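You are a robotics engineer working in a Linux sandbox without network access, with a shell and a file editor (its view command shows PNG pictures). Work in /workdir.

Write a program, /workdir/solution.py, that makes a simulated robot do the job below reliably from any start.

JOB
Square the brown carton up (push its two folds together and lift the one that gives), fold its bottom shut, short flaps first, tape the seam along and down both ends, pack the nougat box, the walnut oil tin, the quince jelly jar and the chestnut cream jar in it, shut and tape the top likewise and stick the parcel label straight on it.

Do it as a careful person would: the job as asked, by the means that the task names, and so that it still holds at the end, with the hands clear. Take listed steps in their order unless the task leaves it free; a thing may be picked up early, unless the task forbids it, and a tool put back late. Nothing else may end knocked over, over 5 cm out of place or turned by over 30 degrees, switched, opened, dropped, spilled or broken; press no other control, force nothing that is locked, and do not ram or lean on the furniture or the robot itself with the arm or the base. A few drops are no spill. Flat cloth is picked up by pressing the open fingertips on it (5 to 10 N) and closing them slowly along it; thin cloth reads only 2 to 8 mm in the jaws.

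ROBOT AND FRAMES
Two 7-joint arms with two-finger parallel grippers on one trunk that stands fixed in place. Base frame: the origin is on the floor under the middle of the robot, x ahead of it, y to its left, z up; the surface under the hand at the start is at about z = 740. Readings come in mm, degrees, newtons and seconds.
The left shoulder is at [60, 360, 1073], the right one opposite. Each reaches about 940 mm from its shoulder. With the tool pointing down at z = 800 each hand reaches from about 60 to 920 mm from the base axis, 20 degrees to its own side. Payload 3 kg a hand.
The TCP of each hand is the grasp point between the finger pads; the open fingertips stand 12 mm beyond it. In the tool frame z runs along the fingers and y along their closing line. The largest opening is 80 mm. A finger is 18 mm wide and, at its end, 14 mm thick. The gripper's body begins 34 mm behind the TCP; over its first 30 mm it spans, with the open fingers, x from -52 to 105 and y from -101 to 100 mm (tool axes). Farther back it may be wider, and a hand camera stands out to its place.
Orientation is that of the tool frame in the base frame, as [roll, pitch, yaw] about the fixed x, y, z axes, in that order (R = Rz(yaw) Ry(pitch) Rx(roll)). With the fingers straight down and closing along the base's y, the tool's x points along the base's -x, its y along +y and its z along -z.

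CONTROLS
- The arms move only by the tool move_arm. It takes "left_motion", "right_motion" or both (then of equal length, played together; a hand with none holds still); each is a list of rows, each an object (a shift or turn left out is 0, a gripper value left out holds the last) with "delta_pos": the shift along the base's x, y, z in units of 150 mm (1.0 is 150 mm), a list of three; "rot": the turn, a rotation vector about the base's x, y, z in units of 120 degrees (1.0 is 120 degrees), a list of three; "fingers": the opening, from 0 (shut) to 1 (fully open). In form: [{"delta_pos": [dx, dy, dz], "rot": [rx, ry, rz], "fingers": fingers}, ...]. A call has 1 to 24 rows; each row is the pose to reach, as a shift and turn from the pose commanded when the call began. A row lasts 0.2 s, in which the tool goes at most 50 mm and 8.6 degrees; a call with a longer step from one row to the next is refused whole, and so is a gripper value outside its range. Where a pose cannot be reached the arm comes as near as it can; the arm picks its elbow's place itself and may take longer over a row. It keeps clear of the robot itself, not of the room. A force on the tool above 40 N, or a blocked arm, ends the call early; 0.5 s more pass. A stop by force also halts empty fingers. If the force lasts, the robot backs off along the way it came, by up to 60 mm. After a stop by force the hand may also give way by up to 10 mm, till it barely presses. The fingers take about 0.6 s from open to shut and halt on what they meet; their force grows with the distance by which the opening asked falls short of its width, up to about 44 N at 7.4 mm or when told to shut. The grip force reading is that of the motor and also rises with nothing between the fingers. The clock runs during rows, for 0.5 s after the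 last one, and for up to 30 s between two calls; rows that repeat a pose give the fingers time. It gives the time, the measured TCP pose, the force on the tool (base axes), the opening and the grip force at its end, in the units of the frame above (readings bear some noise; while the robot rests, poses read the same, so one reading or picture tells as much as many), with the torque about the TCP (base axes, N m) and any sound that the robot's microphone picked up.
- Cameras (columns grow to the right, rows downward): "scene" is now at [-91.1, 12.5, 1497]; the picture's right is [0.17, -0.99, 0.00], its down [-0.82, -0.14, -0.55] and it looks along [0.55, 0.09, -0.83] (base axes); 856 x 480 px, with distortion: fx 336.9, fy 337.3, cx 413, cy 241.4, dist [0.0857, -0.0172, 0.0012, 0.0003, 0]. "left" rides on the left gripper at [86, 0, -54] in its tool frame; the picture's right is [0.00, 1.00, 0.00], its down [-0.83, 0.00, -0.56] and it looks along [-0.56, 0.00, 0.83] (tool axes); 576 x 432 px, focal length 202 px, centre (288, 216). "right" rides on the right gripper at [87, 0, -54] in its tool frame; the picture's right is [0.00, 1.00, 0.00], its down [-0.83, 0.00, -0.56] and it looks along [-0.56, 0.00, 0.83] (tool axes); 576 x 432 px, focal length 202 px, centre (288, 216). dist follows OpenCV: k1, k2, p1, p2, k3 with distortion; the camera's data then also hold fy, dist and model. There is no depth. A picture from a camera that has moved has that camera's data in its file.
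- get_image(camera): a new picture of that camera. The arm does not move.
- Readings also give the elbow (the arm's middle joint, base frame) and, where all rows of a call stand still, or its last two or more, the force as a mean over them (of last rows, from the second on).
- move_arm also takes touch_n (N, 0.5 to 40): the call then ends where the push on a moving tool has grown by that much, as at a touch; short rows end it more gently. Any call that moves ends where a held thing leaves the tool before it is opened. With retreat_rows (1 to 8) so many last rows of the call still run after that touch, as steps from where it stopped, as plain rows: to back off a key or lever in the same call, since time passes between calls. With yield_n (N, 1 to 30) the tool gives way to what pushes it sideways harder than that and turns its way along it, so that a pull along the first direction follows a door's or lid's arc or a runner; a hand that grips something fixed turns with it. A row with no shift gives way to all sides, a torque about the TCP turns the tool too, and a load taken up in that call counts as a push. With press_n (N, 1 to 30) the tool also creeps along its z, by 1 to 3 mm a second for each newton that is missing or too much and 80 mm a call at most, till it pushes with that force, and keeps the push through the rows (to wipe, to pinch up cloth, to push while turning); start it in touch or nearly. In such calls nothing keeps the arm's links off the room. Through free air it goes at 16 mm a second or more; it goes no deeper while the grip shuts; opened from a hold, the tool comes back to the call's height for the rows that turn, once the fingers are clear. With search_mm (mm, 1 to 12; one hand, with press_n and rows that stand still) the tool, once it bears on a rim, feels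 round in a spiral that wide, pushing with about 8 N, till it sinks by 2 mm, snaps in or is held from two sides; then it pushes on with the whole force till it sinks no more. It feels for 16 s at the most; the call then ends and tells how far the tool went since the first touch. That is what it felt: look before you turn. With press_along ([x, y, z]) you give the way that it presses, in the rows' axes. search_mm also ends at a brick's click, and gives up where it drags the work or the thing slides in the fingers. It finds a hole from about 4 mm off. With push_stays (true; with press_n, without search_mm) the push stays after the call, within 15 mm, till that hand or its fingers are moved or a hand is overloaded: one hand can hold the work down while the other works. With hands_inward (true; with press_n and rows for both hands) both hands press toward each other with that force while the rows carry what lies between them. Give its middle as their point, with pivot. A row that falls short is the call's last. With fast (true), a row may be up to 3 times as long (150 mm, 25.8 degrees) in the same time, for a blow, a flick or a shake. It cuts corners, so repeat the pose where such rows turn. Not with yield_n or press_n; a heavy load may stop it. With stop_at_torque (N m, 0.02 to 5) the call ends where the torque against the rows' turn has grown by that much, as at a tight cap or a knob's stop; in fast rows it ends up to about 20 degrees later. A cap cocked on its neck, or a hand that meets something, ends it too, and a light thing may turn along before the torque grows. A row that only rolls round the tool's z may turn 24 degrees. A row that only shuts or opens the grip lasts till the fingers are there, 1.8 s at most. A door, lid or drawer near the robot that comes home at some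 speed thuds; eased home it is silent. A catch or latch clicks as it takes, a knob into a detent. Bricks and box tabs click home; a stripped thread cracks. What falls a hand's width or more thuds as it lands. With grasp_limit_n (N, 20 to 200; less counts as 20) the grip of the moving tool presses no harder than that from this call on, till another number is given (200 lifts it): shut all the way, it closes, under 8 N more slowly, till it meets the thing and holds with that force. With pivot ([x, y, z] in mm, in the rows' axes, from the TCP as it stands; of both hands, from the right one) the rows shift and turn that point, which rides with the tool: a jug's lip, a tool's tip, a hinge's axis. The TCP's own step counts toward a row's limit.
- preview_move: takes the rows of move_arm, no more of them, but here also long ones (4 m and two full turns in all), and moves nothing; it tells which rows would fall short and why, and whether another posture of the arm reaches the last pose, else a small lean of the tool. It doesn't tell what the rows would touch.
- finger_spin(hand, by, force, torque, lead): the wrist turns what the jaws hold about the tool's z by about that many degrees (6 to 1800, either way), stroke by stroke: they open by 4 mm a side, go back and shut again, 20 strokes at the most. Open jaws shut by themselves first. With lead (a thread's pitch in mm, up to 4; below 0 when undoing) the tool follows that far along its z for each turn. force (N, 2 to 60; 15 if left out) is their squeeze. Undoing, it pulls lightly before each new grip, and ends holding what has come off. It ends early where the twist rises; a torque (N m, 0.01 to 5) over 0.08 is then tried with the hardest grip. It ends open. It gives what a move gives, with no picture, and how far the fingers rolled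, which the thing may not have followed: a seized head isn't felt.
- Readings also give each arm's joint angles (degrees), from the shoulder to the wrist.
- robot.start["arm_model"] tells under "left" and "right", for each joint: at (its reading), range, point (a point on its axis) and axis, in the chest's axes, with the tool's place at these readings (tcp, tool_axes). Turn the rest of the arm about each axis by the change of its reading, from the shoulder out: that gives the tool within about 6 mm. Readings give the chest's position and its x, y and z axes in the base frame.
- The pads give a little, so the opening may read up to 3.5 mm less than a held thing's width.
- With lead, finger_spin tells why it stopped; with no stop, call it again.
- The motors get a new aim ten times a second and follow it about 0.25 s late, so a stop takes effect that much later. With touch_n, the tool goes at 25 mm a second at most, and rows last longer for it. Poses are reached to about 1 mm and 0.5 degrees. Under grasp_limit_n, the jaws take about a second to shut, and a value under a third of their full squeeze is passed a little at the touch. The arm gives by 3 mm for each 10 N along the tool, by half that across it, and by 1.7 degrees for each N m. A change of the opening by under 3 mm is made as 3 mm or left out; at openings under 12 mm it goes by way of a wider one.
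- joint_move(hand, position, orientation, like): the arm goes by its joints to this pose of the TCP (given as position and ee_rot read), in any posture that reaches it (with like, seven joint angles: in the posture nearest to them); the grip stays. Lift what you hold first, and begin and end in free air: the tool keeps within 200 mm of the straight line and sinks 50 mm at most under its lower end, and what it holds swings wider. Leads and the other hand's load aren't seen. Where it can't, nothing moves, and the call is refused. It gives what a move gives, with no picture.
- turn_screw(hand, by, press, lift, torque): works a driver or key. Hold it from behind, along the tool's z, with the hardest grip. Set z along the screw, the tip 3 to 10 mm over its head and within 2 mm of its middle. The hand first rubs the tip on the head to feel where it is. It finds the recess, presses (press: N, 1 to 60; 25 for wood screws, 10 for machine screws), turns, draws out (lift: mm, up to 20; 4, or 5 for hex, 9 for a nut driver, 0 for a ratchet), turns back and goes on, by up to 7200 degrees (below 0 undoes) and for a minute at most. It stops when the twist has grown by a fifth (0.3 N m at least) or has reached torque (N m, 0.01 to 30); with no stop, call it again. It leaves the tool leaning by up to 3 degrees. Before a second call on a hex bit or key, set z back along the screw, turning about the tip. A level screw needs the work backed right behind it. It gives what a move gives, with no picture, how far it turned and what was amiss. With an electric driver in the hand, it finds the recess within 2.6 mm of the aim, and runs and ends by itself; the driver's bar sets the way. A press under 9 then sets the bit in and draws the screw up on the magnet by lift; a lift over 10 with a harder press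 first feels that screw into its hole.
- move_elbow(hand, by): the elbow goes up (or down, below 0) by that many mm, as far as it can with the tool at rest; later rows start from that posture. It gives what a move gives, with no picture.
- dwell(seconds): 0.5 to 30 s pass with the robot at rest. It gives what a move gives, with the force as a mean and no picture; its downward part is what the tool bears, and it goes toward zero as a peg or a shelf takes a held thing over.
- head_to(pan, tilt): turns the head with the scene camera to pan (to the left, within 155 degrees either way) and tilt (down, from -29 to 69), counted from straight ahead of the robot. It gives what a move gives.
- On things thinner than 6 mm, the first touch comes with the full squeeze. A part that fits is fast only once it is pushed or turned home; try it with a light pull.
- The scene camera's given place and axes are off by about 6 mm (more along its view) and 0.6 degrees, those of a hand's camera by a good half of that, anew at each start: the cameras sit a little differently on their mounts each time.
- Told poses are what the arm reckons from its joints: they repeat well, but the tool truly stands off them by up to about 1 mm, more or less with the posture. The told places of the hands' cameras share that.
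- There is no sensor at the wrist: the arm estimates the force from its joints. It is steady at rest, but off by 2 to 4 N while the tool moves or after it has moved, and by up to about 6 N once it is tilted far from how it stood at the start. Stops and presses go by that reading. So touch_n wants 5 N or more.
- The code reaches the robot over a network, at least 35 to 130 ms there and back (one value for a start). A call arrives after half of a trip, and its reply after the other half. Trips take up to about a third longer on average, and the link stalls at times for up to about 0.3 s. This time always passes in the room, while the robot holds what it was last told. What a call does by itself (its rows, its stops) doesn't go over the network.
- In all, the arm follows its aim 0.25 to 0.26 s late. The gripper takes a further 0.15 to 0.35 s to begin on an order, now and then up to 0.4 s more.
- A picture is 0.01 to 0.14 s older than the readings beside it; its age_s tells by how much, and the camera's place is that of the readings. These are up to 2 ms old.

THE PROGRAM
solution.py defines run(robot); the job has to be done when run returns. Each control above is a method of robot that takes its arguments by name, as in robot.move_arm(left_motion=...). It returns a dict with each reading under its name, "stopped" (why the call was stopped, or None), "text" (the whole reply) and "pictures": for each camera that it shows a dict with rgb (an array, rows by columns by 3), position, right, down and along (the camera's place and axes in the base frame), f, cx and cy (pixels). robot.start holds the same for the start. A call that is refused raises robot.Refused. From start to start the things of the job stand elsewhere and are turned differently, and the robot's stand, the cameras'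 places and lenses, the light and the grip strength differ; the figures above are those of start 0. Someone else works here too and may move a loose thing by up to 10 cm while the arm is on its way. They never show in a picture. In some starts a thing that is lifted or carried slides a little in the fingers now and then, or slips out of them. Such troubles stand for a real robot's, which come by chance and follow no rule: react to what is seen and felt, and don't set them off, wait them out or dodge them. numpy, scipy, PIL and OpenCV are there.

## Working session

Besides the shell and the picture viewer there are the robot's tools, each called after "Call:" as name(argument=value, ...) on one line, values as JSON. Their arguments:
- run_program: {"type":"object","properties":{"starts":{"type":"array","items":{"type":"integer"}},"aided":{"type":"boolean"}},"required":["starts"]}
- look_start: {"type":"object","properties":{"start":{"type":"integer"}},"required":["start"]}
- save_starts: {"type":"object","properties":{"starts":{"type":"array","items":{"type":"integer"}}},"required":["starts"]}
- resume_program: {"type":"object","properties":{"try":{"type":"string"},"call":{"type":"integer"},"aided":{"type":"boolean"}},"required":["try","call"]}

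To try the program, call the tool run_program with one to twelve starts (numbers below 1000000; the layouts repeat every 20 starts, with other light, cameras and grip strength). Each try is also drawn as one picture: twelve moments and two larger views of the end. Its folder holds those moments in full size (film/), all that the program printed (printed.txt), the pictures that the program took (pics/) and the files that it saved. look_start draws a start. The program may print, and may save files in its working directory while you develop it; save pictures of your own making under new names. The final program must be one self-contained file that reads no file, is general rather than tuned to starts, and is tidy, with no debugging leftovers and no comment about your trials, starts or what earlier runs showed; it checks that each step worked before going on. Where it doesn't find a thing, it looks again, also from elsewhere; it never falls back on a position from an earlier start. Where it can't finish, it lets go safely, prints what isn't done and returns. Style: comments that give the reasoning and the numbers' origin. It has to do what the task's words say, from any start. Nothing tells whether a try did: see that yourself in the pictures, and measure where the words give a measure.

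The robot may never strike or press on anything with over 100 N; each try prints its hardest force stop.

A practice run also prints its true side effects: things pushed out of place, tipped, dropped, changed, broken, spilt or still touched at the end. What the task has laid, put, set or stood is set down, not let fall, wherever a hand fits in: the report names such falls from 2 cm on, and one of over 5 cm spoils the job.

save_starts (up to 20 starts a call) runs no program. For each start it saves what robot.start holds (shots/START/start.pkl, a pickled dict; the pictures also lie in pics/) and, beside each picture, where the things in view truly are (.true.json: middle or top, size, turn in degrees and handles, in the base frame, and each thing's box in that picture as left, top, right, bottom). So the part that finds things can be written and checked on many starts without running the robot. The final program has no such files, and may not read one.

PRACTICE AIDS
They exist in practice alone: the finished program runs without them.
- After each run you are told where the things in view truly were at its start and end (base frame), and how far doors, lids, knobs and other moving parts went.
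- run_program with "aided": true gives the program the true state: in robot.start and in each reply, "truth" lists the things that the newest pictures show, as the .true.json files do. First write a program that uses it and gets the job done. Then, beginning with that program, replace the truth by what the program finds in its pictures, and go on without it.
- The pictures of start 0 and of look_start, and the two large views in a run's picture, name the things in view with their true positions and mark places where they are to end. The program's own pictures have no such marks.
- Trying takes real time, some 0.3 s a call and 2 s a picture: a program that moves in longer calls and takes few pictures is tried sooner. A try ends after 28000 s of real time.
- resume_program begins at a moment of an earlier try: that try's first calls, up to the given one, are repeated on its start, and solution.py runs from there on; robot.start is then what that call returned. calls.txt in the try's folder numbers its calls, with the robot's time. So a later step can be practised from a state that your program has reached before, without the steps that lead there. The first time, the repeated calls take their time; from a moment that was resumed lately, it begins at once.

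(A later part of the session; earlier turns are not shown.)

View /workdir/v/a.jpg

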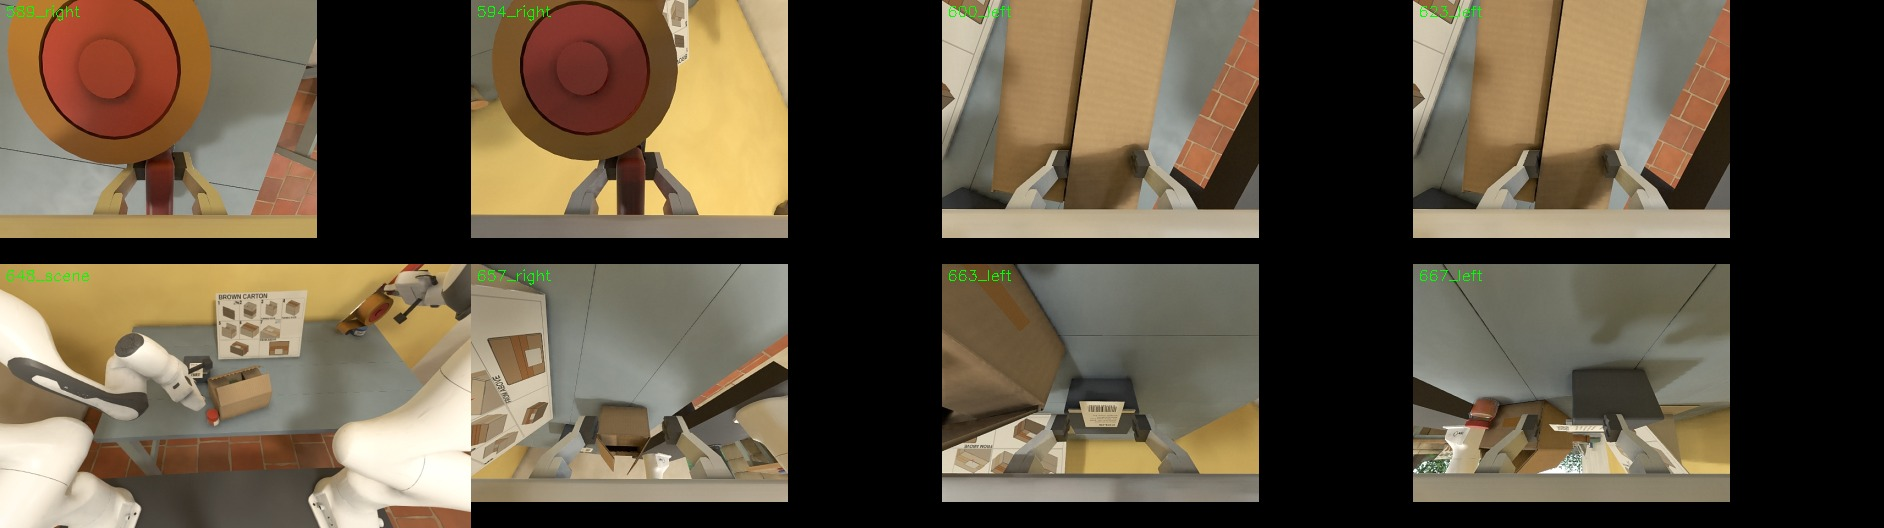

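```bash
cd /workdir && ls dev src
```

```text
dev:
aid.py
arm.py
dry.py
e1.py
e10.py
e10b.py
e11.py
e12.py
e13.py
e14.py
e15.py
e16.py
e17.py
e18.py
e1b.py
e2.py
e3.py
e4.py
e5.py
e6.py
e7.py
e8.py
e9.py
f1.py
f2.py
f3.py
f4.py
f5.py
f6.py
f7.py
f8.py
fitself.py
g0.py
geo.py
h1.py
h2.py
h3.py
h4.py
h5.py
h6.py
h7.py
h8.py
k1.py
k2.py
kin.py
lay.py
lg
lg2
lib0.py
m.py
mk
p1.py
p2.py
p3.py
p4.py
p5.py
q1.py
rs
show

src:
a_motion.py
```

```bash
cd /workdir && cat src/a_motion.py dev/aid.py dev/g0.py dev/mk dev/rs dev/show
```

```text
import cv2
import numpy as np
from scipy.spatial.transform import Rotation

X, Y, Z = np.eye(3)
HANDS = ('left', 'right')
TABLE = 740.0                    # height of the table top
CLEAR = 1130.0                   # a hand travels at this height: over the open carton (995) and the leaflet (1005)


LEAST_EASE = -5


class Trouble(Exception):
    """A step did not go as planned."""


# ---------------------------------------------------------------------------------------------------- geometry
# A pose is a pair (position in mm, rotation matrix) in the base frame.

def vec(*values):
    return np.array(values, float)


def unit(v):
    return np.asarray(v, float) / np.linalg.norm(v)


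def turn(axis, degrees):
    return Rotation.from_rotvec(unit(axis) * np.radians(degrees)).as_matrix()


def sind(degrees):
    return np.sin(np.radians(degrees))


def cosd(degrees):
    return np.cos(np.radians(degrees))


def frame(z, x):
    """The rotation with this z axis whose x axis is as near to x as can be."""
    z = unit(z)
    x = unit(x - z * (x @ z))
    return np.column_stack([x, np.cross(z, x), z])


def leaning(camera, towards=X, degrees=0):
    """Fingers down with the camera on the given side, then the wrist tipped towards a direction."""
    return turn(np.cross(Z, towards), degrees) @ frame(-Z, camera)


def place(point, R, spot=(0, 0, 12)):
    """The pose that puts a spot of the hand (tool axes; by default the fingertips' end) on a point."""
    return point - R @ vec(*spot), R


def shifted(pose, by):
    return pose[0] + by, pose[1]


def at_height(pose, z):
    return vec(*pose[0][:2], z), pose[1]


def between(a, b, share):
    twist = Rotation.from_matrix(b[1] @ a[1].T).as_rotvec()
    return a[0] + share * (b[0] - a[0]), Rotation.from_rotvec(share * twist).as_matrix() @ a[1]


def subdivide(starts, ways, step, swing):
    """Cuts the hands' ways (equally long lists of poses) into rows of at most step mm and swing degrees."""
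    rows, last = {hand: [] for hand in ways}, dict(starts)
    for poses in zip(*ways.values()):
        count = 1
        for hand, pose in zip(ways, poses):
            angle = np.degrees(Rotation.from_matrix(pose[1] @ last[hand][1].T).magnitude())
            count = max(count, np.linalg.norm(pose[0] - last[hand][0]) / step, angle / swing)
        count = int(np.ceil(count))
        for hand, pose in zip(ways, poses):
            rows[hand] += [between(last[hand], pose, k / count) for k in range(1, count + 1)]
            last[hand] = pose
    return rows


# ------------------------------------------------------------------------------------------------------ motion

class Arm:
    """Kinematics of one arm, for many postures at once."""

    # Balls along the links, as (joint whose point starts the link, joint that ends it, radius); 7 is the TCP.
    LINKS = ((0, 2, 70), (3, 4, 62), (4, 6, 55), (6, 7, 45))

    def __init__(self, start, hand):
        model, chest = start['arm_model'][hand], vec(*start['chest position'])
        self.at, self.limits = np.radians(model['at']), np.radians(model['range'])
        self.points, self.tcp = np.array(model['point']) + chest, np.array(model['tcp']) + chest
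        self.axes = np.array([unit(axis) for axis in model['axis']])
        self.tool = np.array(model['tool_axes']).T
        self.side = 1 if hand == 'left' else -1

    def forward(self, q):
        """Joint points followed by the TCP, joint axes and tool rotation for each posture."""
        R, t = np.tile(np.eye(3), (len(q), 1, 1)), np.zeros((len(q), 3))
        points, axes = [], []
        for i in range(7):
            points.append(R @ self.points[i] + t)
            axes.append(R @ self.axes[i])
            R = R @ Rotation.from_rotvec((q[:, i] - self.at[i])[:, None] * self.axes[i]).as_matrix()
            t = points[-1] - R @ self.points[i]
        return np.stack(points + [R @ self.tcp + t], 1), np.stack(axes, 1), R @ self.tool

    def solve(self, q, pose, rounds):
        """Least joint motion to a pose, which is how the arm itself follows rows. Gives the miss in mm too."""
        for _ in range(rounds + 1):
            points, axes, tool = self.forward(q)
            twist = Rotation.from_matrix(pose[1] @ tool.transpose(0, 2, 1)).as_rotvec()
            error = np.c_[(pose[0] - points[:, 7]) / 300, twist]
            J = np.concatenate([np.cross(axes, points[:, 7:] - points[:, :7]) / 300, axes], 2)
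            step = (J @ np.linalg.solve(J.transpose(0, 2, 1) @ J + 1e-4 * np.eye(6), error[..., None]))[..., 0]
            step *= np.minimum(1, 0.4 / (np.abs(step).max(1, keepdims=True) + 1e-9))
            q = np.clip(q + step, *self.limits.T)
        return q, 300 * np.linalg.norm(error, axis=1)

    def balls(self, q):
        """Centres and radii of balls that cover the links and the hand's body."""
        points, _, tool = self.forward(q)
        centres = [points[:, a] + s * (points[:, b] - points[:, a]) * (0.65 if b == 7 else 1)
                   for a, b, _ in self.LINKS for s in (0, 0.25, 0.5, 0.75, 1)]
        centres += [points[:, 7] + tool @ vec(0, y, -65) for y in (-70, -35, 35, 70)]
        return np.stack(centres, 1), np.r_[np.repeat([r for _, _, r in self.LINKS], 5), [34] * 4]

    def ease(self, q, other):
        """How comfortable postures are, in degrees from the nearest joint limit; 3 mm of room count as one."""
        margin = np.degrees(np.minimum(q - self.limits[:, 0], self.limits[:, 1] - q))
        margin[:, 3] += 8                                   # the elbow moves little near its limits
        centres, radii = self.balls(q)
        base = self.points[0]
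        column = np.linalg.norm(centres[:, 8:] - np.minimum(base, base + Z * (centres[:, 8:, 2:] - base[2])), axis=2)
        room = [(column - radii[8:] - 75).min(1),           # own base
                (centres[:, :9, 2] - radii[:9]).min(1) - 930,      # elbow and forearm over the carton
                (centres[:, 9:15, 2] - radii[9:15]).min(1) - 760]  # wrist over the goods
        if other is not None:
            gaps = np.linalg.norm(centres[:, :, None] - other[0], axis=3) - radii[:, None] - other[1]
            room.append(gaps[:, :19].min((1, 2)) + 15)
        return np.minimum(margin.min(1), np.min(room, 0) / 3)

    def follow(self, q, rows, others):
        """The least ease of each start posture along the rows, and the postures on the way."""
        worst, trail = np.full(len(q), np.inf), []
        for pose, other in zip(rows, others):
            before = q
            q, miss = self.solve(q, pose, 2)
            jump = np.degrees(np.abs(q - before).max(1)) * bool(trail)      # large near a singular posture
            worst = np.minimum.reduce([worst, self.ease(q, other), 40 - 20 * miss, 55 - jump])
            trail.append(q)
        return worst, np.stack(trail, 1)

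    def postures(self, pose, now):
        """Many different postures that reach a pose."""
        seeds = np.random.default_rng(0).uniform(*self.limits.T, (300, 7))
        seeds[:, :3] *= (0.6, 0.7, 0.7)                     # the arm stays turned to the front, elbow on top
        q, miss = self.solve(np.vstack([now, seeds]), pose, 30)
        q = q[miss < 0.5]
        return q[np.unique(np.round(q / 0.2), axis=0, return_index=True)[1]]


class Rig:
    """Both arms, moved by absolute poses."""

    def __init__(self, robot):
        self.robot, self.reply = robot, robot.start
        self.arms = {hand: Arm(robot.start, hand) for hand in HANDS}
        self.aim = {hand: self.pose(hand) for hand in HANDS}          # rows count from the commanded pose

    def pose(self, hand):
        angles = self.reply[hand + '_ee_rot']
        return vec(*self.reply[hand + '_position']), Rotation.from_euler('xyz', angles, degrees=True).as_matrix()

    def force(self, hand):
        return vec(*self.reply[hand + '_ft_force'])

    def width(self, hand):
        return self.reply[hand + '_gripper_width']

    def joints(self, hand):
        return np.radians([self.reply[hand + '_joint angles']])

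    def move(self, step=45, swing=8, fingers=None, **given):
        """Moves one or both hands through poses (left=, right=: a pose or a list); step is in mm per 0.2 s.

        Further arguments go to move_arm. Gives True if touch_n ended the move; any other stop is Trouble.
        """
        ways = {hand: given.pop(hand) for hand in HANDS if hand in given}
        ways = {hand: way if isinstance(way, list) else [way] for hand, way in ways.items()}
        rows = subdivide(self.aim, ways, step, swing)
        for first in range(0, len(rows[next(iter(rows))]), 24):
            motion = {}
            for hand, poses in rows.items():
                p0, R0 = self.aim[hand]
                opening = {} if fingers is None else {'fingers': fingers / 80}
                motion[hand + '_motion'] = [
                    {'delta_pos': list((p - p0) / 150),
                     'rot': list(Rotation.from_matrix(R @ R0.T).as_rotvec(degrees=True) / 120), **opening}
                    for p, R in poses[first:first + 24]]
            self.reply = self.robot.move_arm(**motion, **given)
            stop = self.reply['stopped'] or next((line for line in self.reply['text'].split('\n')
                                                  if 'out of reach' in line), None)
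            for hand, poses in rows.items():
                self.aim[hand] = self.pose(hand) if stop else poses[first:first + 24][-1]
            if stop and 'touch_n' in given and 'changed' in stop:
                return True
            if stop:
                raise Trouble(stop)
        return False

    def grip(self, hand, opening, **options):
        self.reply = self.robot.move_arm(**{hand + '_motion': [{'fingers': opening / 80}]}, **options)
        return self.width(hand)

    def rise(self, *hands):
        """Straight up to the travelling height."""
        ways = {hand: at_height(self.aim[hand], CLEAR) for hand in hands if self.aim[hand][0][2] < CLEAR - 1}
        if ways:
            self.move(**ways)

    def plan(self, hand, way, other):
        """The best posture at a way's first pose for following all of it: (ease, posture, postures on the way)."""
        arm, now = self.arms[hand], self.joints(hand)
        q = arm.postures(way[0], now)
        if not len(q):
            return -np.inf, None, None
        ease, trail = arm.follow(q, way, other)
        awkward = np.abs(q[:, 2]) + np.abs(q[:, 4]) / 2      # the elbow or wrist is turned out to the side
        best = np.argmax(np.minimum(ease, 20) - 4 * awkward - np.abs(q - now).sum(1) / 2)
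        return ease[best], q[best], trail[best]

    def prepare(self, fingers=None, **ways):
        """Brings the hands over the start of their ways, in postures from which the whole ways can be followed."""
        self.rise(*ways)
        starts = {hand: at_height(way[0], max(CLEAR, way[0][0][2])) for hand, way in ways.items()}
        rows = subdivide(starts, {hand: [starts[hand]] + way for hand, way in ways.items()}, 60, 12)
        chosen, trails = {}, {}
        for hand in sorted(ways, reverse=True):             # the right arm is the more cramped: it chooses first
            partner = HANDS[hand == 'left']
            if partner in ways and partner not in trails:
                other = [None] * len(rows[hand])
            else:
                centres, radii = self.arms[partner].balls(trails.get(partner, self.joints(partner)))
                other = [(centres[min(k, len(centres) - 1)], radii) for k in range(len(rows[hand]))]
            ease, chosen[hand], trails[hand] = self.plan(hand, rows[hand], other)
            note('plan', hand, round(ease), None if chosen[hand] is None else np.degrees(chosen[hand]).round())
            if ease < LEAST_EASE:
                raise Trouble(f'the {hand} arm has no posture for this step')
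        for hand in ways:
            self.swing_to(hand, starts[hand], chosen[hand])
        if fingers is not None:
            self.move(fingers=fingers, **starts)

    def swing_to(self, hand, pose, q):
        """By the joints to a posture."""
        angles = Rotation.from_matrix(pose[1]).as_euler('xyz', degrees=True)
        self.reply = self.robot.joint_move(hand=hand, position=list(pose[0]), orientation=list(angles),
                                           like=list(np.degrees(q)))
        note('swing', hand, np.round(self.reply[hand + '_joint angles']), self.reply['stopped'])
        self.aim[hand] = pose
        if self.reply['stopped']:
            self.aim[hand] = self.pose(hand)
            raise Trouble(self.reply['stopped'])

    def picture(self, camera):
        self.seen = self.robot.get_image(camera=camera)
        return self.seen['pictures'][camera]

# ---- development aids
import pickle, time, traceback, warnings, base64
warnings.filterwarnings('ignore')
np.set_printoptions(precision=1,suppress=True,linewidth=160)
LOG=open('log.txt','w')
def note(*a):
    print(*a,file=LOG); LOG.flush()
def truth(rep):
    t=rep.get('truth') or []
    if isinstance(t,dict): t=t['things']
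    return {x['name']:x for x in t}
def th(b):
    T=truth(b.reply)
    for n in('left','right'):
        if 'brown carton %s wall'%n in T: return T['brown carton %s wall'%n]['now']
    return 180-T['brown carton back wall']['now'] if 'brown carton back wall' in T else -1
def flaps(b):
    T=truth(b.reply); return ' / '.join(' '.join('%s%.0f'%(s[0],T['brown carton %s %s flap'%(s,end)]['now']) for s in('left','right','front','back') if 'brown carton %s %s flap'%(s,end) in T) for end in('bottom','top'))
def true_box(b):
    T=truth(b.reply); g=lambda n:T.get('brown carton '+n)
    l,r,k,f=g('left wall'),g('right wall'),g('back wall'),T.get('brown carton')
    if f and k: return (vec(*f['centre'])+k['centre'])/2
    if l and r: return (vec(*l['centre'])+r['centre'])/2
def tr(b,tag=''):
    f=truth(b.reply).get('brown carton'); l=b.reply
    snd=[k for k in l['text'].split('\n') if 'ound' in k or 'hear' in k]
    note('%s #%d th%.0f'%(tag,getattr(b.robot,'n',0),th(b)),flaps(b),true_box(b),(f['yaw'],f['tilt']) if f else '','L',b.force('left').round(),'R',b.force('right').round(),*snd)
class Counted:
    def __init__(s,r,n=0): s.r=r; s.n=n; s.start=r.start; s.Refused=r.Refused
    def __getattr__(s,k):
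        def f(**kw):
            out=getattr(s.r,k)(**kw); s.n+=1; return out
        return f
def look(cam,target,up=-X):
    Rt=frame(target-cam,up)@frame(vec(-.5626,0,.8268),X).T
    return cam-Rt@vec(86,0,-54),Rt
RESUME=None
def boot(robot,n=0):
    """a Rig, restored from an embedded checkpoint if there is one"""
    if RESUME:
        ck=pickle.loads(base64.b64decode(RESUME)); r=Counted(robot,ck['n']); r.start={**ck['start'],**robot.start}
        b=Rig(r); b.aim=ck['aim']; b.reply={**ck['reply'],**robot.start}; b.S=ck['S']; return b
    b=Rig(Counted(robot,n)); b.S={}; return b
def check(b,name):
    slim=lambda r:{k:v for k,v in r.items() if k!='pictures'}
    pickle.dump(dict(n=b.robot.n,start=slim(b.robot.start),aim=b.aim,reply=slim(b.reply),S=b.S),open('ck_%s.pkl'%name,'wb'))
    note('== checkpoint',name,b.robot.n)
def explain(b,hand,way,other=None,top=3):
    arm=b.arms[hand]; rows=subdivide({hand:way[0]},{hand:way},60,12)[hand]
    q=arm.postures(way[0],b.joints(hand))
    if not len(q): note('plan: unreachable start'); return
    e,trail=arm.follow(q,rows,[other]*len(rows))
    for i in np.argsort(-e)[:top]:
        miss=np.linalg.norm(arm.forward(trail[i])[0][:,7]-np.array([r[0] for r in rows]),axis=1)
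        es=np.minimum(arm.ease(trail[i],other),40-20*miss); k=np.argmin(es)
        note('plan?',hand,round(e[i]),'first',np.degrees(trail[i][0]).round(),'worst row %d/%d'%(k,len(rows)),round(es[k]),np.degrees(trail[i][k]).round(),rows[k][0],rows[k][1][:,2])
KNOWN={}
def walls(b):
    """true centre, direction left->right wall, direction front->back wall"""
    KNOWN.update(truth(b.reply)); g=lambda n:vec(*KNOWN['brown carton'+n]['centre'])
    return (g(' left wall')+g(' right wall'))/2,unit(g(' right wall')-g(' left wall')),unit(g(' back wall')-g(''))
def tip(R,opening=0,towards=-Z):
    """the fingertips' spot that sticks out most in a direction"""
    d=R.T@towards; return vec(9*np.sign(d[0])*(abs(d[0])>.05),(14+opening/2)*np.sign(d[1])*(abs(d[1])>.05),12)
def edge(H,n,a,k): return H+n*(-76*sind(a)+3.5*cosd(a))+Z*(76*cosd(a)+3.5*sind(a)-k)
GRIP=vec(-35,-17,3); ROLLER=vec(141.5,-49.5,0); TG=turn(Y,-25)@frame(-Z,X)
def gunpose(roller,travel,psi):
    w=np.cross(-Z,-travel); G=turn(np.cross(Z,travel),psi)@np.column_stack([-Z,-travel,w])
    return roller+G@(GRIP-ROLLER),G@TG
def gl(b,tag):
    T=truth(b.reply); g=T.get('red tape gun'); tr(b,tag)
    p,R=b.pose('right'); G=R@TG.T
    note('       gun',g and G.T@(vec(*g['centre'])-p)+GRIP,g and G.T@(vec(*g['handles'][0])-p)+GRIP,'T',np.round(b.reply['right_ft_torque'],2)*10,[n for n in T if 'tape' in n and 'gun' not in n])
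#!/bin/bash
cd /workdir; cat "$@" > solution.py; python3 -m py_compile solution.py
#!/usr/bin/env python3
# rs TRYNUM NAME files... : builds solution.py resuming from a checkpoint
import sys,glob,pickle,base64,os
os.chdir('/workdir')
d=glob.glob('runs/%03d_*'%int(sys.argv[1]))[0]
raw=open(f'{d}/ck_{sys.argv[2]}.pkl','rb').read()
s=''.join(open(f).read() for f in sys.argv[3:])+'\nRESUME=%r\n'%base64.b64encode(raw)
open('solution.py','w').write(s); compile(s,'solution.py','exec')
import pickletools
n=None; prev=None
for op,arg,pos in pickletools.genops(raw):
    if prev=='n' and isinstance(arg,int): n=arg; break
    if isinstance(arg,str): prev=arg
print(os.path.basename(d),'call',n)
#!/bin/bash
# show cols scale : last run's log + montage of its pictures (without the resumed start's)
cd /workdir; d=$(ls -d runs/* | tail -1); cat $d/log.txt; [ -n "$1" ] && python3 dev/m.py a $1 $2 $(ls $d/pics/*.png | tail -${3:-20})
true
```

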